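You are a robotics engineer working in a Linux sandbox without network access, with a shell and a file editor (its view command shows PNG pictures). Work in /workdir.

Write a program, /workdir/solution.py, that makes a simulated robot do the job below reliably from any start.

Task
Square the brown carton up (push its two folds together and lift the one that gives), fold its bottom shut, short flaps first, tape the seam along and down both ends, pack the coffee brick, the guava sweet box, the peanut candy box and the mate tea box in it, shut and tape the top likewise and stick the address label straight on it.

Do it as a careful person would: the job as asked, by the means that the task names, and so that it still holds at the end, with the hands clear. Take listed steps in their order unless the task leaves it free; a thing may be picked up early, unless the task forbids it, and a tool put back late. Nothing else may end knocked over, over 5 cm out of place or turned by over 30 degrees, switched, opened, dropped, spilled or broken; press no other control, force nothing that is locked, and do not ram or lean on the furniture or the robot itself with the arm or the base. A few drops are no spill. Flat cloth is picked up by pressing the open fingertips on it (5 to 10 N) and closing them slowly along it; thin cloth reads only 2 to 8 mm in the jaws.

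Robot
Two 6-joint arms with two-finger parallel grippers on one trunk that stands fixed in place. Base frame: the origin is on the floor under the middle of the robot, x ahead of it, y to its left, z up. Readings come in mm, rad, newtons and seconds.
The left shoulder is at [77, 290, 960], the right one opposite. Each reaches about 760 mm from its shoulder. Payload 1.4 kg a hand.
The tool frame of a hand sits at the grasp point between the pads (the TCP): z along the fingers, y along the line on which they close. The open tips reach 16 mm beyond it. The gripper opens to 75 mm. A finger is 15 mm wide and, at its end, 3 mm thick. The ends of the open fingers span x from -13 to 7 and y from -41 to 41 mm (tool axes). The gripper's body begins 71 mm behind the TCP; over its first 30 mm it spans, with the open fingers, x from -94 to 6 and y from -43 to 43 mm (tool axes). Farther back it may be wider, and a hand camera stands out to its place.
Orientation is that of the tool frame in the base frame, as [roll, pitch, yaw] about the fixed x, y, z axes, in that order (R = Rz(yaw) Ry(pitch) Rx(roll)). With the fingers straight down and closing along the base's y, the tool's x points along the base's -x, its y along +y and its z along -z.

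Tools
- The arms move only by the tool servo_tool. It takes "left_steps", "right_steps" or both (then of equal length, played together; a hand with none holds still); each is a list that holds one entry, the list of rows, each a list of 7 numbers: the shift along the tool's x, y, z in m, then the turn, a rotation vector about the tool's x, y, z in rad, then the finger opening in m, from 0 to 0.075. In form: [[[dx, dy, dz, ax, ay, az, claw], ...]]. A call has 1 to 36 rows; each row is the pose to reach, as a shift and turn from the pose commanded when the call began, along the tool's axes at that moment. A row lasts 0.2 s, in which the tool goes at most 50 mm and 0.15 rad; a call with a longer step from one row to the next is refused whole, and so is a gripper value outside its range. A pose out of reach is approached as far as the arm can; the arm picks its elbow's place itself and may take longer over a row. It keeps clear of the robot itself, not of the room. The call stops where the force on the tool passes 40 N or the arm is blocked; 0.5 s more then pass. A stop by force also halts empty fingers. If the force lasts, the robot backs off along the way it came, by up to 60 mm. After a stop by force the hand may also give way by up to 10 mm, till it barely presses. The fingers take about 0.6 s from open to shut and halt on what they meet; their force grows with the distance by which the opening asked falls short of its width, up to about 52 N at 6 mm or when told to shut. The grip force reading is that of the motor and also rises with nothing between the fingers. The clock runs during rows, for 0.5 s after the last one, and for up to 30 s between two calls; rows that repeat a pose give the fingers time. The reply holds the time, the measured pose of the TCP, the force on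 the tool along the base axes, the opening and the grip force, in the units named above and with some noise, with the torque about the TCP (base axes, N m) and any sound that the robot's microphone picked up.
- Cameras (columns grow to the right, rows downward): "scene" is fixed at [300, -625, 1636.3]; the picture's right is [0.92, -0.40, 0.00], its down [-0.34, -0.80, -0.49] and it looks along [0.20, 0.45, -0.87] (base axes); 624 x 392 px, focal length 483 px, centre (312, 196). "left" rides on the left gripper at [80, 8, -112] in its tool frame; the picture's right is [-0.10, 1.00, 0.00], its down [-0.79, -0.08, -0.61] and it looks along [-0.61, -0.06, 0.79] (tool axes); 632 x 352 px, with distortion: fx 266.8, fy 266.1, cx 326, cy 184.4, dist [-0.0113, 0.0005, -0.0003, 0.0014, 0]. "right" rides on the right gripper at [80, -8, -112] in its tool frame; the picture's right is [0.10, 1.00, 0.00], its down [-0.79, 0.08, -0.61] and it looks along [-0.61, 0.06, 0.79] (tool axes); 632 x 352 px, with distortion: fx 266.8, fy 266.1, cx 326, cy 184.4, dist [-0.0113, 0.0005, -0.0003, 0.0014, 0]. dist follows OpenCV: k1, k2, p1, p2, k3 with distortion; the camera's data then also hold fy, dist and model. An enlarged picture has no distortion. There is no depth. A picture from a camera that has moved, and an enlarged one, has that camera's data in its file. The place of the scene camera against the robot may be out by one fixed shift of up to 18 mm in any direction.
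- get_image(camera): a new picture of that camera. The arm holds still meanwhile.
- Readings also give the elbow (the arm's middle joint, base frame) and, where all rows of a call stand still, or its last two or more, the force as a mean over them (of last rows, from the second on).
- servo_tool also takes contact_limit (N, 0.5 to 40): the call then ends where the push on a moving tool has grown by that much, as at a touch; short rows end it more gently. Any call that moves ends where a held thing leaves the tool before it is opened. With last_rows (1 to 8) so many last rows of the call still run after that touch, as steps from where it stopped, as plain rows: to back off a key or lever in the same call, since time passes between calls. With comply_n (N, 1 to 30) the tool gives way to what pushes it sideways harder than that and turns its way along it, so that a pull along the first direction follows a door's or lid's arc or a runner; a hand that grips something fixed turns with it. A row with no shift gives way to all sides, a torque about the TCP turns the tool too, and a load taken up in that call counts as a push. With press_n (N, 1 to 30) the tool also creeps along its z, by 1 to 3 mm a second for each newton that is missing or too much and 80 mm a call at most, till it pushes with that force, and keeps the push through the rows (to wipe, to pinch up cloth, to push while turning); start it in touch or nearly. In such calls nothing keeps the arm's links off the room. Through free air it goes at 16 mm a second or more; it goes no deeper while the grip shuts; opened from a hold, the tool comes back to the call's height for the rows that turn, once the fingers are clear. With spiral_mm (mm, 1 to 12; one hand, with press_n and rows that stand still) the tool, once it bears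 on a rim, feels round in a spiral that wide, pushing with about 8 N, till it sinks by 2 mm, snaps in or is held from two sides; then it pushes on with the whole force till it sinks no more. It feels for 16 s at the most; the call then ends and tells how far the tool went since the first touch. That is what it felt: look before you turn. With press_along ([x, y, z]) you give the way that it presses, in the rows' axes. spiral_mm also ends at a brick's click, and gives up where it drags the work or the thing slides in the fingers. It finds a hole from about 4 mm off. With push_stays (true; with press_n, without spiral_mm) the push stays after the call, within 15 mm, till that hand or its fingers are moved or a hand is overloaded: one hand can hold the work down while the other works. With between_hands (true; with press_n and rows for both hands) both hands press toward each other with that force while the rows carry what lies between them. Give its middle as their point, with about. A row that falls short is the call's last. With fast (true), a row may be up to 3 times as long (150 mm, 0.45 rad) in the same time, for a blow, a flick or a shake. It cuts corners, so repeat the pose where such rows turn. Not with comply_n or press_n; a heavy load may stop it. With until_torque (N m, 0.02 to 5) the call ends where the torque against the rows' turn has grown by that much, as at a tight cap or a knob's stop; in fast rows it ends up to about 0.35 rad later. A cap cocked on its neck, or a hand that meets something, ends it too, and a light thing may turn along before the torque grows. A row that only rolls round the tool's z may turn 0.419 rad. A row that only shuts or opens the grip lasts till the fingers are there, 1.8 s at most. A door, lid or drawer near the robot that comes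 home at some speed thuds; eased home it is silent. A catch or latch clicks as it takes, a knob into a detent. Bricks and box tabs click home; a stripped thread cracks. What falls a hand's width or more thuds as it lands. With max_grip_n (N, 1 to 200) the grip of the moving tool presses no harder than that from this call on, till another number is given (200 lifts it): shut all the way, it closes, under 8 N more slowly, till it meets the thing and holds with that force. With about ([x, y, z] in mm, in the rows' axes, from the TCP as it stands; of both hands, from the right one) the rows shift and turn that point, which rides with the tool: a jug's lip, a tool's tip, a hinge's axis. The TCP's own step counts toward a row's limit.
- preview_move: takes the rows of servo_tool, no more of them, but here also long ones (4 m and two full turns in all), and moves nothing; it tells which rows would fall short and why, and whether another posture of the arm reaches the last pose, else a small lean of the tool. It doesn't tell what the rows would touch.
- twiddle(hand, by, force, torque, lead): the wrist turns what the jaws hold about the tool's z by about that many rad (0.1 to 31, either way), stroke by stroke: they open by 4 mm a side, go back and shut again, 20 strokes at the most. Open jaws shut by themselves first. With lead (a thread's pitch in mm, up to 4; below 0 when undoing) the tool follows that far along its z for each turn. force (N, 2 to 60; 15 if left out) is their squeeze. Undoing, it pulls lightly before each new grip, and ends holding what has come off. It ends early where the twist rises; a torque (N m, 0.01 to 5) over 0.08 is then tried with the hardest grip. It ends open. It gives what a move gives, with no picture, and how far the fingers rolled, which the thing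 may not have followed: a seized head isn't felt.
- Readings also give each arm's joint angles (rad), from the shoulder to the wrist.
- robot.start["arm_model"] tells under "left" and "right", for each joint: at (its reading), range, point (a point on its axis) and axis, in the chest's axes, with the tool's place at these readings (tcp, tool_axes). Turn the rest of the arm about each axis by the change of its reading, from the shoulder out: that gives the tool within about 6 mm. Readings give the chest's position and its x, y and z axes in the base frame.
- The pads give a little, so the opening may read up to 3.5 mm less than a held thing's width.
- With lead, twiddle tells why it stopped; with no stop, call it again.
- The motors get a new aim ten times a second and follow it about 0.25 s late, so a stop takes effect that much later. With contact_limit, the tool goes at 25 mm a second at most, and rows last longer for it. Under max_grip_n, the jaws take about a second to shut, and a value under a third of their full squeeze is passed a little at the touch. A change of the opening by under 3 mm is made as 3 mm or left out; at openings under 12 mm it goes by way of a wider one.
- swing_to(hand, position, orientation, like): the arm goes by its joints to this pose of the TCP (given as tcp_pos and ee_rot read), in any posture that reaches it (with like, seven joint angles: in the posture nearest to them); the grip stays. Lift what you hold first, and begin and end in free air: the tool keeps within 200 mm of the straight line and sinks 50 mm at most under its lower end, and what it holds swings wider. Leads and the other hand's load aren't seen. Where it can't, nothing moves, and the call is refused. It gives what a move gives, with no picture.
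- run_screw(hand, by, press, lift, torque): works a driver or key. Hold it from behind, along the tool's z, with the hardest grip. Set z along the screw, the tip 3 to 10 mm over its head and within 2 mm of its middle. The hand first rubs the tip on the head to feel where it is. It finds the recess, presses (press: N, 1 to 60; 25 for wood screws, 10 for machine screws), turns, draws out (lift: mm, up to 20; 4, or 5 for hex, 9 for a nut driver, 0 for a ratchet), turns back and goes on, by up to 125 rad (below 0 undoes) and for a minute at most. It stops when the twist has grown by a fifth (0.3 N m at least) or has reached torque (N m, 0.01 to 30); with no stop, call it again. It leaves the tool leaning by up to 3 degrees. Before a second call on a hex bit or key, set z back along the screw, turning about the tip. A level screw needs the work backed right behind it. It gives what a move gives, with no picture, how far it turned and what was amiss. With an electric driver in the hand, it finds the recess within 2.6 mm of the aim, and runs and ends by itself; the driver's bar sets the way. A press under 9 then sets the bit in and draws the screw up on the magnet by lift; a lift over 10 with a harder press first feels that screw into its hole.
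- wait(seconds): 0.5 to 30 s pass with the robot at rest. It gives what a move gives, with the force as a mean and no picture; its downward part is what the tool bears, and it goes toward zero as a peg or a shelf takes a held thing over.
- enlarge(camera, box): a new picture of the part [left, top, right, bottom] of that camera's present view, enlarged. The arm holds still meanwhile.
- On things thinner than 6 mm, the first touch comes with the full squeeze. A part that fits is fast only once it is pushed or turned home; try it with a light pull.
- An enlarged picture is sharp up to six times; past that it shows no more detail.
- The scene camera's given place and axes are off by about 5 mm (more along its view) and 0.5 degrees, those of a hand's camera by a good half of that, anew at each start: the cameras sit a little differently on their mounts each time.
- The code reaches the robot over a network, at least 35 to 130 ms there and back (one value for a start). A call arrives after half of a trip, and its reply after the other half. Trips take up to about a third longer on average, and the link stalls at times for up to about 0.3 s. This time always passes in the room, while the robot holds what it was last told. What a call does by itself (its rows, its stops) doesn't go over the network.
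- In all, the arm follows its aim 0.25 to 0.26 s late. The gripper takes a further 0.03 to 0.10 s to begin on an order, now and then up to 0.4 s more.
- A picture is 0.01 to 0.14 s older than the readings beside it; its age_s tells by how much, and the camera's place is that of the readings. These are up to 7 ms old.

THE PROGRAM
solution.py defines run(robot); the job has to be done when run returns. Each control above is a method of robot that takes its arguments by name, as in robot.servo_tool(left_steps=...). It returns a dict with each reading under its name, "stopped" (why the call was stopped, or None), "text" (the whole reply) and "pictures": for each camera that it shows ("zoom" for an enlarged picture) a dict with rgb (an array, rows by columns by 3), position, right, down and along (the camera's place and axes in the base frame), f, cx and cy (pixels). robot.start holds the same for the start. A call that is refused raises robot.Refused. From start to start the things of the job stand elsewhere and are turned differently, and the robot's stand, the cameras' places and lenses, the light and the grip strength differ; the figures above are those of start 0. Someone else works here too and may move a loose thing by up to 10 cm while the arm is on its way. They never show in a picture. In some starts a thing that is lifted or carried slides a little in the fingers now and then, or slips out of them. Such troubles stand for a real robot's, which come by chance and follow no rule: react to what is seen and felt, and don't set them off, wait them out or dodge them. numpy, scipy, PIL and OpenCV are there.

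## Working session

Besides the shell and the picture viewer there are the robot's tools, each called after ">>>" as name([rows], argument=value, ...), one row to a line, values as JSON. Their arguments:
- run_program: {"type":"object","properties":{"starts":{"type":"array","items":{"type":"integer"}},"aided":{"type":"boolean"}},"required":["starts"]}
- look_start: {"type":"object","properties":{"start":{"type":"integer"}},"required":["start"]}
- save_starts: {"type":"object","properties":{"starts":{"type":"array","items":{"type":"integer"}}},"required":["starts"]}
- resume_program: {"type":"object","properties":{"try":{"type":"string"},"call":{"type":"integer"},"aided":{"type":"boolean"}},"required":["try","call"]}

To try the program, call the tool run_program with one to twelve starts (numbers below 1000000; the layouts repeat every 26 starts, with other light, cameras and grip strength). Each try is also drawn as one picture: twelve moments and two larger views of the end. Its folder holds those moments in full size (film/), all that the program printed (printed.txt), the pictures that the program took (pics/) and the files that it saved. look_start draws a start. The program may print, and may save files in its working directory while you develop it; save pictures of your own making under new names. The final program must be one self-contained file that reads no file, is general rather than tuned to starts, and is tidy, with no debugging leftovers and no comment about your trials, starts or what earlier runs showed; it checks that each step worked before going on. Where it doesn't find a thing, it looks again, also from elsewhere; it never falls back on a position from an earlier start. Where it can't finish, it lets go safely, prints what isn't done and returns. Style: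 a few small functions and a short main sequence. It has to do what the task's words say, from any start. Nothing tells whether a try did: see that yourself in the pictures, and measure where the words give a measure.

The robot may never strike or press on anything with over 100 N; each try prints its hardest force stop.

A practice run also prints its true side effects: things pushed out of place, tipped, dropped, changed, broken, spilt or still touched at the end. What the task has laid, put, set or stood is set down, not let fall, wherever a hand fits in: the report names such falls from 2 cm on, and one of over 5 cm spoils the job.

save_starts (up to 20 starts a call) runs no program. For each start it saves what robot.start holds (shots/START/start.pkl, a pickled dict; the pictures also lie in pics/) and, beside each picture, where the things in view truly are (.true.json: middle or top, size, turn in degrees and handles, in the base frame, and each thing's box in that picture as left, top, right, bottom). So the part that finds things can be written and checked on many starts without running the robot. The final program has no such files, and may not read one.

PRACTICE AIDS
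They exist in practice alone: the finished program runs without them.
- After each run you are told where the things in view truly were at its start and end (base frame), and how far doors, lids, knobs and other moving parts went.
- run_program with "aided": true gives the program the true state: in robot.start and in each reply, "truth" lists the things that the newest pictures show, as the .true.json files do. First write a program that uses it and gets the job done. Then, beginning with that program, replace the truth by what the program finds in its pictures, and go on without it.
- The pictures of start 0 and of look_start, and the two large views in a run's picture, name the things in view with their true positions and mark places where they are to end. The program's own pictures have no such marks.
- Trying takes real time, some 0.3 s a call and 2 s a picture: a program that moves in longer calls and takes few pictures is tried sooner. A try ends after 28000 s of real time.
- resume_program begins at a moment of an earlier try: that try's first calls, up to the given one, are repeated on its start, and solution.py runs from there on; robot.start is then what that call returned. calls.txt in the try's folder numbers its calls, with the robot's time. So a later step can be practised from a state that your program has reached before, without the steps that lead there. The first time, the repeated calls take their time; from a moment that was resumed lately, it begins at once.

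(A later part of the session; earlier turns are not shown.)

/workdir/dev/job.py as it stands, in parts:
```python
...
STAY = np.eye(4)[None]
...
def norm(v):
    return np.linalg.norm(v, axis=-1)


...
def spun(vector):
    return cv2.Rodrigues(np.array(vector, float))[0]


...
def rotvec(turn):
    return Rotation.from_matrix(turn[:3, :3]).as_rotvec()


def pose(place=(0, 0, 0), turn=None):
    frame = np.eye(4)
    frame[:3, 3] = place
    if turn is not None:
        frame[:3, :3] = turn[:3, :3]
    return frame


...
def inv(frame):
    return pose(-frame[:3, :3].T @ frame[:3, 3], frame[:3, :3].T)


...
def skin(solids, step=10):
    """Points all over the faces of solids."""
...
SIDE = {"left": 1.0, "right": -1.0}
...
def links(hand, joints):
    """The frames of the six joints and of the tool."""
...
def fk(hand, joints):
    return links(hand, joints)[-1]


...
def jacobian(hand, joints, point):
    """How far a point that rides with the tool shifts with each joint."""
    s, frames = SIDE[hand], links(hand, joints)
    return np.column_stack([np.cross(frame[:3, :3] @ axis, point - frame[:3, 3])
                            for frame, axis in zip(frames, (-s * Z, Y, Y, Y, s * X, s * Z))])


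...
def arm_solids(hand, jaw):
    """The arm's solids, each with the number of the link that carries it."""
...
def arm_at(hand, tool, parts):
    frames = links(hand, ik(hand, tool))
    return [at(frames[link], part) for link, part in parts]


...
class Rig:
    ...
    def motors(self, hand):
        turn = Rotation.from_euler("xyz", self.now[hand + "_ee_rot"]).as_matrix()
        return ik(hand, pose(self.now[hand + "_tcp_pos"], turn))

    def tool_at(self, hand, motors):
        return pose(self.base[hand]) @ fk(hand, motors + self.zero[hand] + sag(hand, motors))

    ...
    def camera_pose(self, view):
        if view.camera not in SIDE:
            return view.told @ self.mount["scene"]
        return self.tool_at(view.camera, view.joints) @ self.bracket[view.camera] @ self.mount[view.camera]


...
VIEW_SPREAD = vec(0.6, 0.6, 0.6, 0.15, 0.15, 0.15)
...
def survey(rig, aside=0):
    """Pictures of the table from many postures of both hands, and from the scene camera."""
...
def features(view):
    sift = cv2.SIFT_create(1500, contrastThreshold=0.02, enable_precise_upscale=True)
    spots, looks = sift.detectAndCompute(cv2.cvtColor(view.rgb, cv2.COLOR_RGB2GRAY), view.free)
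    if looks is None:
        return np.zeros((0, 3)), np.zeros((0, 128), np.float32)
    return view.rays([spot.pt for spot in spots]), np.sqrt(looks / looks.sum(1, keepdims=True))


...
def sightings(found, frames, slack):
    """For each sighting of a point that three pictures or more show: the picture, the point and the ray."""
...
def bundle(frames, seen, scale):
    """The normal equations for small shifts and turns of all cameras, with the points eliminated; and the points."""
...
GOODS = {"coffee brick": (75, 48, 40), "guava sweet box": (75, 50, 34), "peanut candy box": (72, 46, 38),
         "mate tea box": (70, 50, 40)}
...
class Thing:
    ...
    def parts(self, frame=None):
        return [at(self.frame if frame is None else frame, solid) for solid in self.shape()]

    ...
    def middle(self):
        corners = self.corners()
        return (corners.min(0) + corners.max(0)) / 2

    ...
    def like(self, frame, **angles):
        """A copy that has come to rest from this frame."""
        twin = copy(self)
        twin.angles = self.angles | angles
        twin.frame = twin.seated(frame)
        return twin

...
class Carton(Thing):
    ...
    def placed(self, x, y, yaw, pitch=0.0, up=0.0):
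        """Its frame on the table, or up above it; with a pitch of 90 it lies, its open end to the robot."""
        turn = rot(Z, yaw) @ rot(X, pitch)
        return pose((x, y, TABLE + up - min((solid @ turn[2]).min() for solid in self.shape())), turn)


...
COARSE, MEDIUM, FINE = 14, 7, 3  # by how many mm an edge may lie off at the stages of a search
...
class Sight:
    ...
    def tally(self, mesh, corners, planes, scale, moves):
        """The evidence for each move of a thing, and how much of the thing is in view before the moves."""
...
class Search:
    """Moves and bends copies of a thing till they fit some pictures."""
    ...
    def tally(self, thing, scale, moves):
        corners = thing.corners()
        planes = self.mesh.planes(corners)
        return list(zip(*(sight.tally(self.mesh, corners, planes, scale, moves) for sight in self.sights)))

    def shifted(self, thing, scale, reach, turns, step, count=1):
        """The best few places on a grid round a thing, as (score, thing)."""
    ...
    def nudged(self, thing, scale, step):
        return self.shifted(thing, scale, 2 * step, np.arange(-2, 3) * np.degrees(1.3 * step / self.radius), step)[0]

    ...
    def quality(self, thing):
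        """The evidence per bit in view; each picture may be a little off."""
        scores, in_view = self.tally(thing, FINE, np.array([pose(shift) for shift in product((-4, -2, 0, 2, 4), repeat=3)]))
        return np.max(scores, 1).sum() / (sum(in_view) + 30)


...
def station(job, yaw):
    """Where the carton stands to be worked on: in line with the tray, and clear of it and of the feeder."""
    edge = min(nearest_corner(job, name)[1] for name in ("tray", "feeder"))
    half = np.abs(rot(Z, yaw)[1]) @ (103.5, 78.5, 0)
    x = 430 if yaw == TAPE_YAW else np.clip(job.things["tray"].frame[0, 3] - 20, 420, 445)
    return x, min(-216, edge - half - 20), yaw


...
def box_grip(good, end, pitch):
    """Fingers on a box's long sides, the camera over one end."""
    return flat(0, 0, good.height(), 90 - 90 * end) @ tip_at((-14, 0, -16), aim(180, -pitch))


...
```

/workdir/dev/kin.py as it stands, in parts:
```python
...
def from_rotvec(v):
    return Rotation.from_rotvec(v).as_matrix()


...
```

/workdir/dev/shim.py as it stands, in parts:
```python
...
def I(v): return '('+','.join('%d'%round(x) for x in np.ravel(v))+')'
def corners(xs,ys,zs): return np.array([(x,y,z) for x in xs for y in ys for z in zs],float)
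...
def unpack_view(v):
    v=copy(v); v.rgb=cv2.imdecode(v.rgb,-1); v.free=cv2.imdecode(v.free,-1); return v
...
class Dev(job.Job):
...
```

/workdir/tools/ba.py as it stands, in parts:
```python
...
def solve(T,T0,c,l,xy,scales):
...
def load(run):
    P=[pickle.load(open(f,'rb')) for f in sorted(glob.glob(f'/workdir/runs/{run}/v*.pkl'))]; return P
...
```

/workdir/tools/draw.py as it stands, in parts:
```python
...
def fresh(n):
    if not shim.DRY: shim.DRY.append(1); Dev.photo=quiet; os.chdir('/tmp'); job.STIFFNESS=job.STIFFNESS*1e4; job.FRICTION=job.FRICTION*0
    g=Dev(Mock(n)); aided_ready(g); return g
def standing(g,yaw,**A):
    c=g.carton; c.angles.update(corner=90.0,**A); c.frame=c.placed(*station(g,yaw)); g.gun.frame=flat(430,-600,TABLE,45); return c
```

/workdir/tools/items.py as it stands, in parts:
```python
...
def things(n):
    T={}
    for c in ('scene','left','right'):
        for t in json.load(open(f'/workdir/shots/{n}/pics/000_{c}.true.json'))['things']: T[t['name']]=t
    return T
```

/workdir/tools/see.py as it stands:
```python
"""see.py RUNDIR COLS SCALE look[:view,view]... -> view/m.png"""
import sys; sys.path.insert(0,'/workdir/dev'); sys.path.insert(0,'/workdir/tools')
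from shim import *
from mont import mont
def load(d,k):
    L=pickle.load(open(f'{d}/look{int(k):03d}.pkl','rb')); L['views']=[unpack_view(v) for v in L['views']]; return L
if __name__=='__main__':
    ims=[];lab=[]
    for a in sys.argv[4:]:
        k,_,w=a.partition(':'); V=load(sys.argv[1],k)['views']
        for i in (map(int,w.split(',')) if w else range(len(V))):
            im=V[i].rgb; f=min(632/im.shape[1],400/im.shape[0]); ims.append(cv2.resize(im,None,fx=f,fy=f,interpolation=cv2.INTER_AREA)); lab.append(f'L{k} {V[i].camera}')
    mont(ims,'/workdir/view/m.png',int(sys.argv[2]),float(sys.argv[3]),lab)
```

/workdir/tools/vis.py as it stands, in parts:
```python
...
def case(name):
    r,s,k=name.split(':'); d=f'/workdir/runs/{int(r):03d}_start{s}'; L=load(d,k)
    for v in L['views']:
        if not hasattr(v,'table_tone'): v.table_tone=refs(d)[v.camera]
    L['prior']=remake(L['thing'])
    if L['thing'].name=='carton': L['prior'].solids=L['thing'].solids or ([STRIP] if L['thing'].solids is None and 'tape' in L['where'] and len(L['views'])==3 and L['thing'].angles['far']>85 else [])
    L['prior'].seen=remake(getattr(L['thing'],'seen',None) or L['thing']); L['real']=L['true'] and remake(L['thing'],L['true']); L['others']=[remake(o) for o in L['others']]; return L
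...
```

View /workdir/view/m.png

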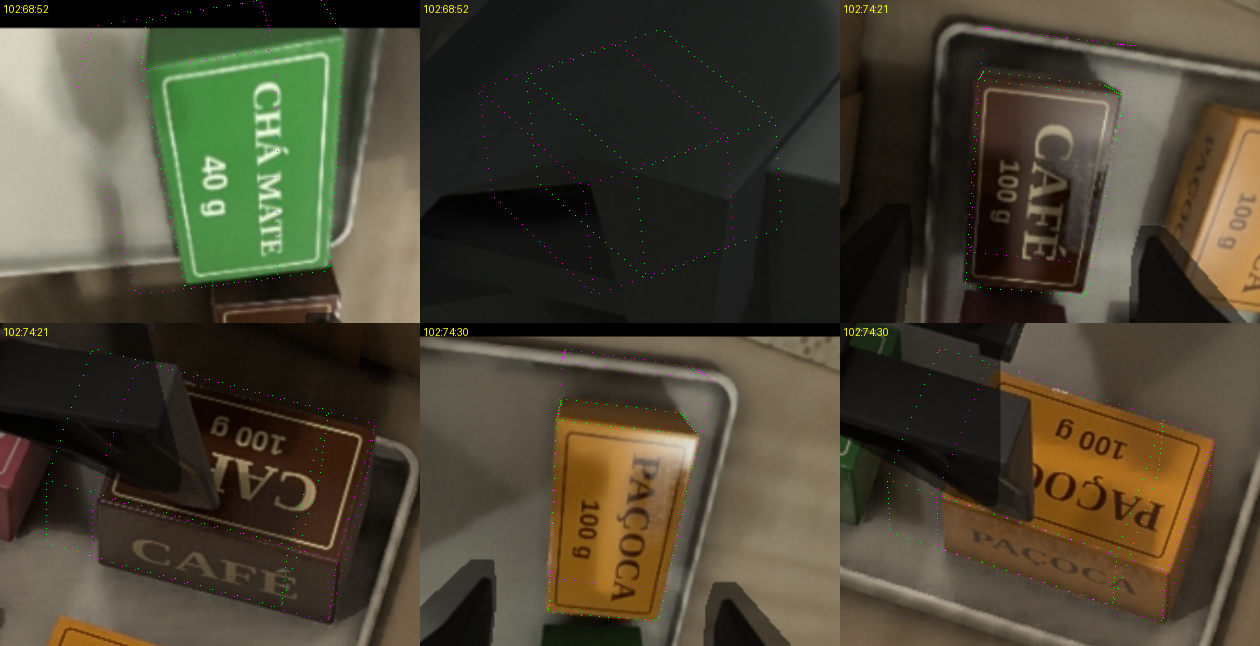

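```bash
cd /workdir && ls tools cal | head -80 | tr '\n' ' '; cat > tools/calx.py <<'E'
"""per-view errors of the hand cameras against the truth -> cal/err_RUN.pkl"""
from vis import *
import shim,job as J,glob
for d in sorted(sum([glob.glob('/workdir/runs/'+p) for p in sys.argv[1:]],[])):
    out=[]
    for f in sorted(glob.glob(d+'/look*.pkl')):
        r,s=os.path.basename(d).split('_start'); k=int(f[-7:-4]); L=case(f'{r}:{s}:{k}'); t=L['real']
        if not t or t.lie[2,2]<.9: continue
        for v in L['views']:
            S=Search(t,[v],L['others']); e=copy(t); 
            if t.name in GOODS: e.floor=t.frame[2,3]
            e=S.shifted(e.like(e.frame),MEDIUM,24,[0],3)[0][1]
            e=S.nudged(S.nudged(e,FINE,2)[1],FINE,.7)[1]; q=S.quality(e)
            out.append(dict(k=k,cam=v.camera,joints=getattr(v,'joints',None),frame=v.frame,told=v.told,true=t.middle(),top=t.corners()[:,2].max(),err=(e.frame-t.frame)[:2,3],q=q,name=t.name,seen=sum(S.tally(e,FINE,STAY)[1])))
    pickle.dump(out,open(f'/workdir/cal/err_{os.path.basename(d)}.pkl','wb'))
E
cd tools; time python3 calx.py 102_start74 & time python3 calx.py 102_start68; wait; python3 - <<'E'
from vis import *
for n in (74,68):
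  for cam in ('left','right'):
    print(n,cam)
    for e in pickle.load(open(f'/workdir/cal/err_102_start{n}.pkl','rb')):
        if e['cam']==cam and e['q']>.25 and e['name']!='carton' and (n==74 or cam=='left'): print(' ',e['k'],e['name'][:4],I(e['true']),'q',I(np.degrees(e['joints'])),'err',I(e['err']))
E
```

```text
cal: 076_start17.pkl C077_start12.pkl C077_start17.pkl C077_start22.pkl C077_start7.pkl F077_start12.pkl F077_start17.pkl F077_start22.pkl F077_start7.pkl K010229ab.pkl K21c61d18.pkl K236b5819.pkl K576a7cab.pkl K92fab144.pkl Ka3d32c31.pkl Ka58cb547.pkl Kad3f51a7.pkl Kfcdff321.pkl S077_start12.pkl S077_start17.pkl S077_start22.pkl S077_start7.pkl a.txt b.txt layout0.pkl layout10.pkl layout3.pkl layout5.pkl layout6.pkl layout7.pkl layout9.pkl mask.png ref10.pkl ref16.pkl ref18.pkl ref3.pkl ref5.pkl ref6.pkl ref7.pkl  tools: __pycache__ anchor.py ba.py build.py calchk.py cale.py caltest.py camerr.py cl.py cof.py d.sh draw.py dry.py drypack.py ev.py evg.py evs.py faces.py fitk.py grid.py items.py jm.py jm2.py l.sh last.sh lay.py mklay.py mont.py one.py ones.py ortho.py rect.py s.py s_flip.py s_flip2.py s_flip3.py s_flip4.py s_flip5.py 74 left
  24 guav (511,-34,761) q (39,64,39,55,108,46) err (2,1)
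  25 guav (436,-41,761) q (15,39,108,8,37,73) err (-1,-1)
  33 mate (496,51,764) q (33,45,75,38,108,44) err (-1,2)
  34 mate (401,-42,764) q (17,33,119,2,37,75) err (0,0)
  47 labe (615,-17,815) q (50,49,104,-38,134,-68) err (-5,7)
74 right
  1 tape (536,-618,768) q (-43,53,61,40,70,-42) err (-3,1)
  2 tape (515,-691,768) q (-49,12,105,23,86,-98) err (2,4)
  12 tape (515,-691,768) q (-50,66,37,52,70,-46) err (7,1)
  13 tape (531,-614,768) q (-49,28,73,55,76,-95) err (1,1)
  15 tape (531,-614,768) q (-50,62,49,59,74,102) err (4,3)
  20 coff (412,-51,764) q (32,61,48,76,86,23) err (12,2)
  22 coff (474,-266,767) q (24,16,89,63,105,-64) err (-2,2)
  26 guav (436,-41,761) q (31,57,52,67,88,35) err (10,3)
  27 guav (473,-184,764) q (0,9,98,55,76,91) err (-2,1)
  29 pean (397,34,763) q (42,62,43,70,87,34) err (14,3)
  30 pean (397,34,763) q (41,61,43,68,88,33) err (16,1)
  31 pean (418,-279,766) q (22,24,78,79,100,-67) err (-2,3)
  35 mate (401,-42,764) q (48,54,60,69,97,-39) err (1,2)
  36 mate (414,-187,767) q (-1,19,83,77,78,89) err (-3,1)
  42 tape (530,-616,768) q (-50,61,50,60,75,102) err (4,4)
  45 tape (527,-618,768) q (-42,65,38,65,74,-70) err (10,1)
  46 tape (527,-609,768) q (-48,28,73,56,76,-95) err (1,0)
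  50 labe (388,-290,845) q (-55,16,130,56,30,82) err (-2,1)
68 left
  44 pean (468,113,763) q (26,38,85,53,103,114) err (9,-4)
  47 pean (487,110,763) q (10,34,99,34,68,100) err (7,-4)
  48 pean (379,73,763) q (-6,25,144,-6,28,79) err (-1,-4)
  52 mate (472,13,764) q (41,51,61,51,82,-49) err (17,1)
  53 mate (472,13,764) q (38,54,54,55,82,-49) err (21,1)
  54 mate (380,2,768) q (11,24,128,6,36,63) err (3,-6)
  56 mate (382,3,764) q (14,17,127,10,37,69) err (0,-5)
  70 labe (562,61,815) q (55,39,121,-40,145,-58) err (-4,-3)
68 right
real	0m21.484s
user	0m20.525s
sys	0m0.643s

real	0m31.459s
user	0m50.966s
sys	0m1.272s
```

```bash
cd /workdir/tools && head -c 900 calchk.py; echo ...; head -c 1500 anchor.py; echo; cat > calv.py <<'E'
"""6-dof deviation of all hand views of a run from the calibrated model"""
from vis import *
import shim,job as J,glob
d='/workdir/runs/'+sys.argv[1]
g=Dev.__new__(Dev); g.__dict__.update(pickle.load(open(d+'/ck_0.pkl','rb')))
V=[unpack_view(v) for v in pickle.load(open(d+'/survey.pkl','rb'))['views']]; n0=len(V); K=[0]*n0
for k in map(int,sys.argv[2:]):
    for v in load(d,k)['views']:
        if v.camera in SIDE: V.append(v); K.append(k)
F=np.array([v.frame for v in V]); found=[features(v) for v in V]; sp=np.concatenate([VIEW_SPREAD*(.01 if i<n0 else 40) for i in range(len(V))]); x=np.zeros(len(sp))
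def fr(x):
    f=F.copy(); x=x.reshape(-1,6); f[:,:3,3]+=x[:,:3]; f[:,:3,:3]=Rotation.from_rotvec(x[:,3:],degrees=True).as_matrix()@f[:,:3,:3]; return f
for slack,scales in ((0.2,(.1,.05,.03,.02,.01,.005,.003)),(.006,(.005,.003,.002,.002))):
    seen=sightings(found,fr(x),slack)
    for s in scales:
        M,gr,P=bundle(fr(x),seen,s); x-=np.linalg.solve(M+np.diag(sp**-2),gr+x/sp**2)
C=np.sqrt(np.diag(np.linalg.inv(M+np.diag(sp**-2)))).reshape(-1,6)
for i,(v,f) in enumerate(zip(V,fr(x))):
    if v.camera in SIDE:
        m=g.camera_pose(v); D=f@inv(m); T=g.tool_at(v.camera,v.joints)
        if K[i] or norm((f-m)[:3,3])>2.5: print(K[i],v.camera[0],'q',I(np.degrees(v.joints)),'n',(seen[0]==i).sum(),'cam',I((f-m)[:3,3]),'rot',I(10*np.degrees(rotvec(D))),'tcp-model',I((D@T-T)[:3,3]),'tcp-read',I((D@T-fk(v.camera,v.joints))[:3,3]),'+-%.0f'%norm(C[i,:3]))
E
python3 calv.py 102_start74 1 12 15 20 21 26 29 30 35 42 45 22 27 > /tmp/a.txt & python3 calv.py 102_start68 44 47 52 53 54 70 > /tmp/b.txt; wait; cat /tmp/a.txt /tmp/b.txt
```

```text
import sys,glob,pickle; sys.path.insert(0,'/workdir/dev')
from shim import *
np.set_printoptions(precision=1,suppress=True,linewidth=190)
def load(run):
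    g=Dev.__new__(Dev); g.__dict__.update(pickle.load(open(f'/workdir/runs/{run}/ck_cal.pkl','rb')))
    if not hasattr(g,'base'): g.base={h:np.zeros(3) for h in SIDE}
    V=[pickle.load(open(f,'rb')) for f in sorted(glob.glob(f'/workdir/runs/{run}/w*.pkl'))]; return g,V
GOODS=['guava sweet box','peanut candy box','coffee brick','mate tea box']
def outline(t):
    s=np.array(t['size'])/2; return at(flat(*t['centre'],t['yaw']),[(s[0],s[1],s[2]),(-s[0],s[1],s[2]),(-s[0],-s[1],s[2]),(s[0],-s[1],s[2])])
def crop(v,truth,names=GOODS+['address label'],size=300,k=1):
    P=np.vstack([v.pixels(outline(truth[n])) for n in names]); c=(P.max(0)+P.min(0))/2; s=size/(np.ptp(P,axis=0).max()*1.15)
    A=np.array([[s,0,size/2-s*c[0]],[0,s,size/2-s*c[1]]...
"""similarity that lays the truth on calibrated views -> true camera poses in cal/T<run>.pkl"""
import sys; sys.path.insert(0,'/workdir/tools')
from caltest import *
from scipy.optimize import minimize
from scipy.ndimage import map_coordinates
def grads(v,s):
    L=cv2.GaussianBlur(np.log(v.rgb.astype(np.float32)+20),(0,0),s); G=np.sqrt((cv2.Sobel(L,-1,1,0)**2+cv2.Sobel(L,-1,0,1)**2).sum(2)); return np.tanh(G*s/3)
def shift_of(V,G,P,r=24):
    S=[]
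    for v,g in zip(V,G):
        u=v.pixels(P); ok=map_coordinates(cv2.erode(v.free,np.ones((21,21))),u.T[::-1],order=0)>0
        if ok.mean()>.6: S.append((v,g,P[ok]))
    f=lambda d:-sum(map_coordinates(g,v.pixels(Q+d).T[::-1],order=1).sum() for v,g,Q in S)
    C=corners(np.arange(-r,r+1,4),np.arange(-r,r+1,4),(-6,-2,2,6)); d=min(C,key=f)
    return minimize(f,d,method='Nelder-Mead',options=dict(xatol=.1,fatol=.01,initial_simplex=d+np.vstack([[0,0,0],2*np.eye(3)]))).x,len(S)
ring=lambda o:np.vstack([o+k*(np.roll(o,1,0)-o) for k in np.linspace(.1,.9,9)])
if __name__=='__main__':
  for run in sys.argv[1:]:
    def make():
        g,V=load(run); V=V[:33]; F=cached(lambda:[features(v) for v in V],'F'+run); it=iter(F); job.features=lambda v:next(it)
        x,n=calibrate(g,V); return x,n,[v.frame for v in V]
    x,n,Fr=cached(make,'C'+run); g,V=load(run); V=V[:33]
    for v,f in zip(V,Fr): v.frame=f
    G=[grads(v,1.2) for v in V]; print(run,x[:12],x[12:24],x[24:30])
    for nm in ['address label']+GOODS:
        print('  ',nm[:8],I(
1 r q (-43,53,61,40,70,-42) n 80 cam (3,-6,13) rot (2,15,2) tcp-model (1,-5,10) tcp-read (7,14,-5) +-6
12 r q (-50,66,37,52,70,-46) n 106 cam (-4,1,1) rot (2,4,-2) tcp-model (-5,1,0) tcp-read (3,22,-15) +-4
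15 r q (-50,62,49,59,74,102) n 16 cam (-2,18,23) rot (88,-114,-195) tcp-model (19,47,16) tcp-read (27,70,2) +-21
20 r q (32,61,48,76,86,23) n 204 cam (-51,-10,11) rot (4,-19,2) tcp-model (-47,-9,13) tcp-read (-42,-20,12) +-1
21 r q (31,61,47,75,86,21) n 186 cam (-56,-14,22) rot (2,-21,3) tcp-model (-52,-13,24) tcp-read (-47,-24,22) +-1
26 r q (31,57,52,67,88,35) n 46 cam (-40,-21,14) rot (28,38,-18) tcp-model (-48,-18,10) tcp-read (-45,-29,6) +-2
29 r q (42,62,43,70,87,34) n 130 cam (-57,-28,41) rot (-1,-18,-1) tcp-model (-53,-28,43) tcp-read (-47,-43,37) +-1
30 r q (41,61,43,68,88,33) n 111 cam (-50,-25,20) rot (4,-13,2) tcp-model (-48,-24,22) tcp-read (-42,-38,16) +-2
35 r q (48,54,60,69,97,-39) n 40 cam (86,48,3) rot (-100,-115,-260) tcp-model (130,19,-1) tcp-read (140,6,-2) +-5
42 r q (-50,61,50,60,75,102) n 10 cam (7,-3,18) rot (52,-77,-247) tcp-model (17,22,12) tcp-read (25,46,0) +-37
45 r q (-42,65,38,65,74,-70) n 21 cam (-12,19,8) rot (-1,-12,1) tcp-model (-10,19,10) tcp-read (-4,38,-1) +-23
22 r q (24,16,89,63,105,-64) n 77 cam (-89,297,-138) rot (-159,-166,-253) tcp-model (-41,245,-133) tcp-read (-35,239,-141) +-1
27 r q (0,9,98,55,76,91) n 76 cam (-87,161,-88) rot (-61,-127,-119) tcp-model (-74,140,-72) tcp-read (-73,143,-86) +-3
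0 l q (-43,-20,153,13,36,-51) n 203 cam (-3,-2,1) rot (0,3,-7) tcp-model (-3,-3,0) tcp-read (11,-26,-17) +-0
44 l q (26,38,85,53,103,114) n 62 cam (-7,-7,-5) rot (1,2,-3) tcp-model (-7,-7,-4) tcp-read (-4,7,-17) +-2
47 l q (10,34,99,34,68,100) n 77 cam (-15,8,-17) rot (-30,-43,-6) tcp-model (-4,0,-17) tcp-read (1,5,-30) +-1
52 l q (41,51,61,51,82,-49) n 75 cam (-13,-6,-14) rot (-4,-13,-11) tcp-model (-13,-7,-13) tcp-read (-5,16,-28) +-1
53 l q (38,54,54,55,82,-49) n 75 cam (-18,-9,-16) rot (6,-30,-11) tcp-model (-16,-8,-17) tcp-read (-9,13,-31) +-1
54 l q (11,24,128,6,36,63) n 186 cam (-1,0,1) rot (0,3,-2) tcp-model (-1,0,1) tcp-read (14,4,-8) +-1
70 l q (55,39,121,-40,145,-58) n 246 cam (2,1,-1) rot (-1,1,-4) tcp-model (1,0,-1) tcp-read (30,11,-27) +-1
```

```bash
cd /workdir/tools && cat > calb.py <<'E'
"""cache the bundle's normal equations"""
from vis import *
import glob
for d in sorted(sum([glob.glob('/workdir/runs/'+p) for p in sys.argv[1:]],[])):
    V=[unpack_view(v) for v in pickle.load(open(d+'/survey.pkl','rb'))['views']]; F=np.array([v.frame for v in V])
    M,gr,P=bundle(F,sightings([features(v) for v in V],F,.006),.002)
    pickle.dump(dict(M=M,gr=gr,F=F,V=[(v.camera,getattr(v,'joints',None),v.told) for v in V]),open(f'/workdir/cal/B_{os.path.basename(d)}.pkl','wb'))
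E
(/usr/bin/env time -v python3 calb.py 102_start68 2>&1 | grep Maxim; for r in 102_start68 102_start66 090_start38 090_start26 088_start29; do python3 calb.py $r; [ -f ../cal/err_$r.pkl ] || python3 calx.py $r; done) & (for r in 102_start74 102_start60 090_start39 089_start32 087_start27 099_start50; do python3 calb.py $r;  [ -f ../cal/err_$r.pkl ] || python3 calx.py $r; done); wait; python3 - <<'E'
from vis import *
B=pickle.load(open('/workdir/cal/B_102_start68.pkl','rb'))
for c,j,t in B['V'][5:19]: print(I(np.degrees(j)),end=' ')
E
```

```text
(-13,7,108,64,90,-24) (-43,-20,153,13,36,-51) (-21,7,138,-16,52,-73) (-15,-34,110,64,81,-102) (42,9,131,6,143,5) (44,3,145,-27,106,-36) (62,3,82,74,125,-35) (37,28,74,75,93,37) (60,13,65,80,124,98) (47,23,74,24,108,102) (41,23,67,71,95,105) (-27,12,114,75,32,-23) (-22,26,76,80,71,-7) (-24,5,130,59,31,-108) 
```

```bash
cd /workdir/tools && cat > calm.py <<'E'
"""try models of the arms' errors on cached bundles; judge by per-view errors"""
from vis import *
import glob
class Case:
    def __init__(s,name):
        s.name=name; s.__dict__.update(pickle.load(open(f'/workdir/cal/B_{name}.pkl','rb'))); s.br=pickle.load(open(f'/workdir/runs/{name}/ck_0.pkl','rb'))['bracket']
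        s.E=[e for e in pickle.load(open(f'/workdir/cal/err_{name}.pkl','rb')) if e['q']>.27 and e['seen']>50 and norm(e['err'])<24]
        for e in s.E:
            P=e['true'].copy(); P[2]=(P[2]+2*e['top'])/3; e['P']=P; e['ray']=at(inv(e['frame']),P+np.r_[e['err'],0])
    def cam(s,model,x,c,j,told,n):
        if c=='scene': return told@pose(x[2*n:2*n+3],spun(np.radians(x[2*n+3:2*n+6])))
        p=x[:n] if c=='left' else x[n:2*n]
        return model(c,j,p)@s.br[c]@pose(p[6:9],spun(np.radians(p[9:12])))
    def out(s,model,x,n):
        F=[s.cam(model,x,*v,n) for v in s.V]; d=np.concatenate([(*(b-a)[:3,3],*np.degrees(rotvec(b@inv(a)))) for a,b in zip(s.F,F)]); r=[]
        for e in s.E:
            f=s.cam(model,x,e['cam'],e['joints'],e['told'],n); w=f[:3,:3]@e['ray']; r+=list((f[:3,3]+w*(e['P'][2]-f[2,3])/w[2]-e['P'])[:2])
        return d,np.array(r)
    def fit(s,model,spread,truth=0):
        n=len(spread); sp=np.r_[spread,spread,SCENE_SPREAD]; x=np.zeros(len(sp)); W=np.diag(np.concatenate([VIEW_SPREAD*(1 if v[0] in SIDE else .01) for v in s.V])**-2.)
        K=W@np.linalg.inv(s.M+W); M=K@s.M; M=(M+M.T)/2; gr=K@s.gr
        for it in range(3):
            d,r=s.out(model,x,n)
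            if it<2: J=[s.out(model,x+.1*e*np.minimum(sp,1),n) for e in np.eye(len(x))]; A=(np.array([j[0] for j in J])-d).T/(.1*np.minimum(sp,1)); B=(np.array([j[1] for j in J])-r).T/(.1*np.minimum(sp,1))
            x-=np.linalg.solve(A.T@M@A+np.diag(sp**-2.)+truth*B.T@B,A.T@(M@d+gr)+x/sp**2+truth*B.T@r)
        d,r=s.out(model,x,n); return x,d@M@d+2*gr@d,((x/sp)**2).sum(),r.reshape(-1,2)
def mid(h): return pose((400,200*SIDE[h],850),DOWN)
def m0(h,q,p):
    f=lambda q:fk(h,q+np.radians(p[:6])+sag(h,q)); return pose(mid(h)[:3,3]+p[12:15]-f(ik(h,mid(h)))[:3,3])@f(q)
def rep(c,model,spread,truth=0,show=False):
    x,a,b,r=c.fit(model,np.array(spread,float),truth); n=len(spread); e=np.sort(norm(r-np.median(r,0)))
    print(c.name,'fit %.0f prior %.0f'%(a,b),'med',I(np.median(r,0)),'rms %.1f top'%np.sqrt((e**2).mean()),I(e[-4:]),*([np.r_[x[i:i+6],x[i+12:i+n]].round(1).tolist() for i in (0,n)] if show else []),flush=True)
def cases(*pats): return [Case(os.path.basename(f)[2:-4]) for p in pats for f in sorted(glob.glob(f'/workdir/cal/B_{p}.pkl'))]
if __name__=='__main__':
    for c in cases('*68','*74'):
        rep(c,m0,ARM_SPREAD,0,1); L=np.r_[2,3,3,5,3,5,ARM_SPREAD[6:12],15,15,15]; rep(c,m0,L,0,1); rep(c,m0,L,.5,1)
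E
time python3 calm.py
```

```text
102_start68 fit 219 prior 23 med (-2,-4) rms 4.1 top (9,11,20,23) [-0.6, 0.0, 0.4, 7.9, -1.2, 0.8, 1.4, 5.6, 0.0] [-0.5, 0.3, -0.0, -0.7, -0.6, 2.2, -1.8, -3.8, 0.3]
102_start68 fit 219 prior 11 med (-1,4) rms 5.9 top (10,11,17,20) [-0.5, 0.0, 0.5, 7.9, -1.2, 0.8, -0.2, 11.2, 5.4] [-0.5, 0.3, -0.1, -0.7, -0.6, 2.1, -4.0, 1.6, 5.7]
102_start68 fit 291 prior 13 med (0,0) rms 3.1 top (6,7,14,18) [-0.8, 0.4, 0.3, 7.8, -1.2, 0.9, -3.0, 10.8, 2.2] [-0.2, 0.3, -0.2, -0.6, -0.7, 2.1, -0.7, 0.3, 1.1]
102_start74 fit 106 prior 25 med (0,2) rms 5.0 top (10,12,14,16) [0.1, 0.5, 0.2, 3.9, -0.8, -0.5, -1.0, 5.0, 1.0] [0.2, 0.3, 0.7, 4.9, 0.7, -2.2, 0.3, -5.0, -0.8]
102_start74 fit 105 prior 14 med (-1,2) rms 5.5 top (14,15,16,17) [-0.1, 0.5, 0.2, 3.9, -0.8, -0.5, -5.9, 6.4, 6.6] [0.4, 0.3, 0.7, 4.8, 0.7, -2.2, -3.0, -3.8, 4.6]
102_start74 fit 184 prior 13 med (0,0) rms 3.7 top (8,11,12,14) [0.2, 0.5, 0.0, 3.9, -0.9, -0.4, -1.7, 5.0, 3.0] [0.2, 0.7, 0.4, 4.8, 0.7, -2.2, -1.7, -6.6, 2.4]
real	0m46.263s
user	0m46.110s
sys	0m0.040s
```

```bash
cd /workdir/tools && python3 - <<'E'
from calm import *
for c in cases('*'):
    k=pickle.load(open(f'/workdir/runs/{c.name}/ck_0.pkl','rb')); m=np.median([e['err'] for e in c.E],0)
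    for h in SIDE:
        E=[e for e in c.E if e['cam']==h and np.degrees(e['joints'][2])<62]
        if E: print(c.name,h[0],'z4 %.1f'%np.degrees(k['zero'][h][3]),*[I(np.degrees(e['joints'][[0,2]]))+'>'+I(e['err']-m) for e in E[:7]])
for n in ('102_start68','102_start74'):
  for i in (1,4):
    k=pickle.load(open(f'/workdir/runs/{n}/ck_{i}.pkl','rb')); g=Dev.__new__(Dev); g.__dict__.update(k)
    for h in SIDE: print(I(np.degrees(g.motors(h))),I(np.degrees(g.now[h+'_joint angles'])),I(g.now[h+'_elbow']),I(links(h,g.motors(h))[2][:3,3]))
E
```

```text
087_start27 r z4 -0.3 (-36,51)>(-1,1) (-45,29)>(-1,4) (55,32)>(2,3) (-45,20)>(-1,4) (-45,26)>(0,3) (-45,36)>(0,4) (-45,23)>(-1,4)
088_start29 r z4 3.4 (-30,40)>(5,3) (-49,51)>(1,3) (54,33)>(0,5) (-50,48)>(1,2) (-41,45)>(-2,-4)
089_start32 r z4 -4.4 (-51,50)>(7,0) (-56,61)>(-1,2) (53,39)>(1,0) (56,60)>(0,-2) (60,46)>(2,0) (-56,59)>(1,1)
090_start26 r z4 -4.7 (-38,42)>(-7,-2) (-44,56)>(4,2) (33,50)>(-6,-1) (33,51)>(-11,-2) (33,53)>(-5,-3) (50,31)>(-5,-1) (33,52)>(-5,0)
090_start38 r z4 -2.4 (-47,55)>(3,-2) (-42,39)>(4,-1) (-46,47)>(3,3) (44,44)>(0,3)
090_start39 r z4 -4.4 (-35,37)>(2,0) (-50,53)>(0,1) (-50,52)>(1,2) (-50,51)>(1,2) (-36,30)>(2,2) (-45,54)>(1,2)
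099_start50 l z4 2.9 (29,40)>(3,-1)
099_start50 r z4 -0.7 (-32,35)>(3,2) (47,43)>(0,0) (33,47)>(-18,1) (30,35)>(-1,-1) (31,46)>(-2,0) (-39,50)>(3,2)
102_start60 l z4 0.5 (45,57)>(1,1)
102_start60 r z4 -1.8 (-52,34)>(0,1) (-54,58)>(2,3) (50,60)>(-1,3) (43,46)>(-1,1) (-55,57)>(-1,2) (-46,47)>(-1,1)
102_start66 r z4 -0.1 (-48,53)>(4,4) (49,38)>(-1,1) (45,42)>(-1,-3) (45,44)>(-1,-1) (46,45)>(-2,-2) (-49,50)>(4,3) (-40,42)>(1,-1)
102_start68 l z4 7.9 (41,61)>(19,5) (38,54)>(23,6)
102_start68 r z4 -0.7 (-43,38)>(-2,-1) (-49,54)>(-3,2) (-49,58)>(-3,2) (55,42)>(2,4) (50,47)>(2,2) (53,36)>(2,1) (50,34)>(0,-4)
102_start74 l z4 3.9 (39,39)>(2,-1)
102_start74 r z4 4.9 (-43,61)>(-3,-1) (-50,37)>(7,-1) (-50,49)>(4,1) (32,48)>(12,0) (31,52)>(10,1) (42,43)>(14,1) (41,43)>(16,-1)
(36,17,102,12,48,98) (36,17,0,102,12,47,98) (140,242,1212) (140,242,1212)
(-57,6,128,71,28,62) (-57,6,0,128,71,28,62) (87,-341,1222) (87,-341,1222)
(34,16,106,11,46,96) (34,16,0,106,11,46,96) (138,248,1213) (138,248,1213)
(-46,6,126,62,29,92) (-46,6,0,126,62,29,92) (94,-336,1222) (94,-335,1222)
(73,29,78,30,122,-83) (73,29,0,78,30,122,-83) (104,158,1190) (104,158,1190)
(-71,0,130,66,29,88) (-71,0,0,130,66,29,88) (66,-318,1224) (66,-319,1224)
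(33,23,97,16,45,97) (33,23,0,97,16,45,97) (165,232,1202) (165,232,1202)
(-52,9,122,69,29,86) (-52,9,0,122,68,29,86) (98,-350,1221) (98,-350,1220)
```

```bash
cd /workdir/tools && cat > /tmp/m1.py <<'E'
import sys; sys.path.insert(0,'/workdir/tools')
from calm import *
def J6(h,q):
    s,fr=SIDE[h],links(h,q); return np.vstack([jacobian(h,q,fr[-1][:3,3]),np.column_stack([f[:3,:3]@a for f,a in zip(fr,(-s*Z,Y,Y,Y,s*X,s*Z))])])
def make(lim,kind):
    def m(h,q,p):
        f=lambda q:fk(h,q+np.radians(p[:6])+sag(h,q)); c=mid(h)[:3,3]+p[12:15]-f(ik(h,mid(h)))[:3,3]
        if kind=='damp':
            Jm=J6(h,q)*np.r_[[.001]*3,[1]*3][:,None]; dq=Jm.T@np.linalg.solve(Jm@Jm.T+lim**2*np.eye(6),np.r_[c/1000,0,0,0]); return f(q+dq)
        dq=np.linalg.solve(J6(h,q),np.r_[c,0,0,0]); k=min(1,np.radians(lim)/(np.abs(dq).max()+1e-9))
        return pose(k*c)@f(q) if kind=='shift' else f(q+k*dq)
    return m
c,=cases(sys.argv[1])
for lim,kind in ((99,'lin'),(8,'shift'),(8,'lin'),(10,'lin'),(.04,'damp')): print(lim,kind,end=' '); rep(c,make(lim,kind),ARM_SPREAD)
E
python3 /tmp/m1.py '*68' > /tmp/a.txt & python3 /tmp/m1.py '*74'; wait; cat /tmp/a.txt
```

```text
99 lin 102_start74 fit 110 prior 31 med (-5,1) rms 5.2 top (11,11,13,15)
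8 shift 102_start74 fit 87 prior 26 med (0,0) rms 4.4 top (9,9,9,10)
8 lin 102_start74 fit 101 prior 29 med (-2,1) rms 5.2 top (10,11,12,12)
10 lin 102_start74 fit 110 prior 31 med (-5,1) rms 4.8 top (10,10,10,11)
0.04 damp 102_start74 fit 110 prior 34 med (-7,1) rms 5.1 top (10,10,13,15)
99 lin 102_start68 fit 147 prior 27 med (-4,-3) rms 4.1 top (9,11,18,21)
8 shift 102_start68 fit 120 prior 29 med (-3,-2) rms 2.9 top (5,6,6,6)
8 lin 102_start68 fit 62 prior 33 med (-4,-1) rms 2.8 top (6,7,7,9)
10 lin 102_start68 fit 86 prior 28 med (-3,-2) rms 3.4 top (8,9,10,10)
0.04 damp 102_start68 fit 139 prior 29 med (-3,-1) rms 3.9 top (9,9,17,20)
```

```bash
cd /workdir/tools && cat > /tmp/m1.py <<'E'
import sys; sys.path.insert(0,'/workdir/tools')
from calm import *
def J6(h,q):
    s,fr=SIDE[h],links(h,q); A=np.column_stack([f[:3,:3]@a for f,a in zip(fr,(-s*Z,Y,Y,Y,s*X,s*Z))]); return np.vstack([np.cross(A.T,fr[-1][:3,3]-np.array(fr)[:6,:3,3]).T,A])
def make(lim,kind,damp=0):
    def m(h,q,p):
        f=lambda q:fk(h,q+np.radians(p[:6])+sag(h,q)); c=mid(h)[:3,3]+p[12:15]-f(ik(h,mid(h)))[:3,3]; L=np.radians(lim)
        Jm=J6(h,q)*np.r_[[.001]*3,[1]*3][:,None]; dq=Jm.T@np.linalg.solve(Jm@Jm.T+damp**2*np.eye(6),np.r_[c/1000,0,0,0])
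        if kind=='max': return f(q+dq*min(1,L/(np.abs(dq).max()+1e-9)))
        if kind=='norm': return f(q+dq*min(1,L/(norm(dq)+1e-9)))
        if kind=='clip': return f(q+np.clip(dq,-L,L))
        if kind in('inv','invn'):
            t=q
            for _ in range(3):
                Jm=J6(h,t+np.radians(p[:6]))*np.r_[[.001]*3,[1]*3][:,None]; dq=Jm.T@np.linalg.solve(Jm@Jm.T+damp**2*np.eye(6),np.r_[c/1000,0,0,0]); t=q+dq*min(1,L/((np.abs(dq).max() if kind=='inv' else norm(dq))+1e-9))
            return f(t)
    return m
for c in cases(*sys.argv[2:]):
    c.E=[e for i,e in enumerate(c.E) if e['cam']!='scene' and (e['name']!='carton' or i%3==0)]
    for a in eval(sys.argv[1]): print(*a,end=' '); rep(c,make(*a) if a else m0,ARM_SPREAD)
E
A="[(),(6,'max'),(7,'max'),(8.6,'norm'),(11.5,'norm'),(7,'clip'),(7,'inv'),(8.6,'inv')]"; python3 /tmp/m1.py "$A" '*68' > /tmp/a.txt & python3 /tmp/m1.py "$A" '*74'; wait; cat /tmp/a.txt
```

```text
 102_start74 fit 106 prior 25 med (1,1) rms 5.7 top (10,11,14,15)
6 max 102_start74 fit 101 prior 36 med (-7,-2) rms 4.7 top (9,9,9,10)
7 max 102_start74 fit 97 prior 32 med (-5,-3) rms 4.8 top (8,8,8,10)
8.6 norm 102_start74 fit 94 prior 36 med (-6,-3) rms 4.6 top (7,8,8,9)
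11.5 norm 102_start74 fit 98 prior 30 med (-3,-1) rms 4.3 top (7,8,8,12)
7 clip 102_start74 fit 93 prior 31 med (-7,-1) rms 14.7 top (31,32,35,40)
7 inv 102_start74 fit 108 prior 31 med (-4,-1) rms 4.8 top (9,10,11,12)
8.6 inv 102_start74 fit 136 prior 33 med (-1,-1) rms 4.5 top (6,7,9,10)
 102_start68 fit 219 prior 23 med (-2,-4) rms 5.7 top (10,11,20,24)
6 max 102_start68 fit 137 prior 38 med (-6,0) rms 3.3 top (5,5,6,15)
7 max 102_start68 fit 100 prior 35 med (-6,-2) rms 3.6 top (5,7,8,15)
8.6 norm 102_start68 fit 147 prior 37 med (-7,0) rms 3.1 top (6,7,8,9)
11.5 norm 102_start68 fit 76 prior 30 med (-4,-1) rms 3.3 top (7,8,8,8)
7 clip 102_start68 fit 516 prior 46 med (-5,-3) rms 10.6 top (24,26,35,40)
7 inv 102_start68 fit 128 prior 45 med (-6,0) rms 3.2 top (5,5,6,10)
8.6 inv 102_start68 fit 123 prior 35 med (-3,-1) rms 3.0 top (5,5,6,8)
```

```bash
cd /workdir && grep -h "put_in:18\(83\|89\)" runs/102_start{57,62}/trace.txt | cut -c1-90; cat > /tmp/c.py <<'E'
import sys; sys.path.insert(0,'/workdir/tools')
from draw import *
g=fresh(5); c=standing(g,-88); c.other_end=90; c.frame=c.placed(*station(g,-88)); good=g.things['mate tea box']
C=cKDTree(skin([p for i,p in enumerate(c.parts()) if i%3<2],3)); print(I(c.frame[:3,3]))
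for sx in (44,-44):
  for sy in (-24,-18):
    for pitch in (12,6):
        out=[]
        for lean in (-14,-9,-4,2):
            slot=vec(sx,sy,-47); T=c.frame@pose(slot,rot(X,lean))@box_grip(good,np.sign(sx),pitch)
            P=arm_at('right',T,[(l,skin([s],4)) for l,s in arm_solids('right',60)[:7]]); out.append(f'{lean}:'+I([gap(p,C) for p in P]))
        print(sx,sy,pitch,*out)
E
python3 /tmp/c.py
```

```text
329 t804 put_in:1883 |r (455,-241,771) e(1,0,1) F(-1,0,0) w48 
330 t805 put_in:1889 |r (455,-241,770) e(1,0,-1) F(0,0,0) w58 
352 t872 put_in:1883 |r (454,-189,766) e(-2,0,0) F(0,0,1) w50 
353 t873 put_in:1889 |r (454,-191,765) e(-3,-1,-1) F(-1,0,1) w60 
371 t919 put_in:1883 |r (414,-242,767) e(10,4,2) F(0,-1,3) w46 
372 t920 put_in:1889 |r (408,-244,765) e(5,2,-1) F(0,0,2) w56 
393 t988 put_in:1883 |r (419,-191,774) e(16,1,4) F(-2,0,3) w49 
394 t990 put_in:1889 |r (417,-191,774) e(14,2,4) F(-6,1,4) w59 
349 t882 put_in:1883 |r (453,-238,774) e(-1,-1,3) F(-1,2,8) w49 
350 t883 put_in:1889 |r (454,-235,770) e(0,2,-2) F(0,1,2) w59 
370 t943 put_in:1883 |r (458,-182,765) e(3,3,0) F(-3,-2,8) w50 
371 t944 put_in:1889 |r (458,-182,763) e(3,3,-2) F(-1,-1,1) w60 
428 t1085 put_in:1883 |r (405,-249,777) e(0,-1,4) F(-2,3,5) w45 
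429 t1086 put_in:1889 |r (404,-248,772) e(-1,0,-1) F(0,1,2) w55 
450 t1145 put_in:1883 |r (416,-179,775) e(16,4,6) F(-3,-1,4) w49 
451 t1146 put_in:1889 |r (416,-179,774) e(16,4,6) F(-5,0,5) w58 
(420,-216,794)
44 -24 12 -14:(26,21,14,16,5,7,0) -9:(33,13,14,16,5,13,0) -4:(40,6,13,17,5,18,0) 2:(40,0,2,9,5,21,1)
44 -24 6 -14:(26,23,22,18,1,13,1) -9:(33,15,23,34,1,28,0) -4:(40,7,14,25,1,33,0) 2:(40,0,2,9,0,27,15)
44 -18 12 -14:(20,27,14,12,5,3,0) -9:(27,19,14,16,5,13,1) -4:(35,12,14,17,5,18,0) 2:(40,3,8,15,5,21,1)
44 -18 6 -14:(20,29,16,12,1,11,1) -9:(27,21,24,29,1,24,1) -4:(35,12,20,31,1,33,1) 2:(40,3,8,15,0,27,9)
-44 -24 12 -14:(21,26,14,16,5,14,1) -9:(13,33,14,16,5,20,1) -4:(6,40,13,17,5,24,0) 2:(0,40,2,9,5,18,14)
-44 -24 6 -14:(23,26,22,18,0,16,0) -9:(15,33,23,34,1,33,1) -4:(7,40,14,25,1,37,0) 2:(0,40,2,9,0,25,15)
-44 -18 12 -14:(27,20,14,12,5,9,1) -9:(19,27,14,16,5,20,0) -4:(12,35,14,17,5,24,0) 2:(3,40,8,15,5,20,8)
-44 -18 6 -14:(29,20,16,12,0,13,0) -9:(21,27,24,29,1,28,0) -4:(12,35,20,31,1,40,1) 2:(3,40,8,15,0,27,9)
```

```bash
cd /workdir && cat > /tmp/c.py <<'E'
import sys; sys.path.insert(0,'/workdir/tools')
from draw import *
g=fresh(5); c=standing(g,-88); c.other_end=90; c.frame=c.placed(*station(g,-88)); good=g.things['mate tea box']
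C=cKDTree(skin([p for i,p in enumerate(c.parts()) if i%3<2],3)); S=[(l,skin([s],4)) for l,s in arm_solids('right',60)[:7]]
for sx in (44,-44):
    R=[]
    for pitch,lean,tw in product((9,12,15,18),(-7,-4,-1),(-8,0,8)):
        slot=vec(sx,-24,-47); T=c.frame@pose(slot,rot(X,lean)@rot(Z,tw))@box_grip(good,np.sign(sx),pitch)
        P=arm_at('right',T,S); G=[gap(p,C) for p in P]; d=at(inv(c.frame),P[6]); o=d[np.abs(d[:,1])>73]
        R.append((min(min(G[:6]),o[:,2].min()-126.5 if len(o) else 30),pitch,lean,tw,I(G),I(d[:,1].min()),I(d[:,1].max())))
    for r in sorted(R)[-5:]+[r for r in R if r[1:4]==(12,-4,0)]: print(sx,'%.0f'%r[0],*r[1:])
E
python3 /tmp/c.py
```

```text
44 0 9 -4 8 (40,1,1,14,0,26,6) (-4) (73)
44 0 9 -1 0 (40,2,9,17,0,27,4) (-2) (74)
44 0 12 -4 8 (38,0,0,13,4,20,0) (-6) (71)
44 2 15 -1 0 (40,2,8,8,12,14,0) (-4) (74)
44 2 12 -1 0 (40,2,8,17,5,20,1) (-3) (74)
44 -21 12 -4 0 (40,6,13,17,5,18,0) (7) (84)
-44 0 12 -4 -8 (0,38,0,13,2,24,8) (4) (68)
-44 1 18 -1 0 (1,39,4,1,19,13,5) (9) (70)
-44 1 9 -4 -8 (1,40,1,14,1,28,6) (5) (70)
-44 2 15 -1 0 (2,40,8,8,12,19,5) (8) (70)
-44 2 12 -1 0 (2,40,8,17,5,24,5) (8) (71)
-44 -16 12 -4 0 (6,40,13,17,5,24,0) (17) (82)
```

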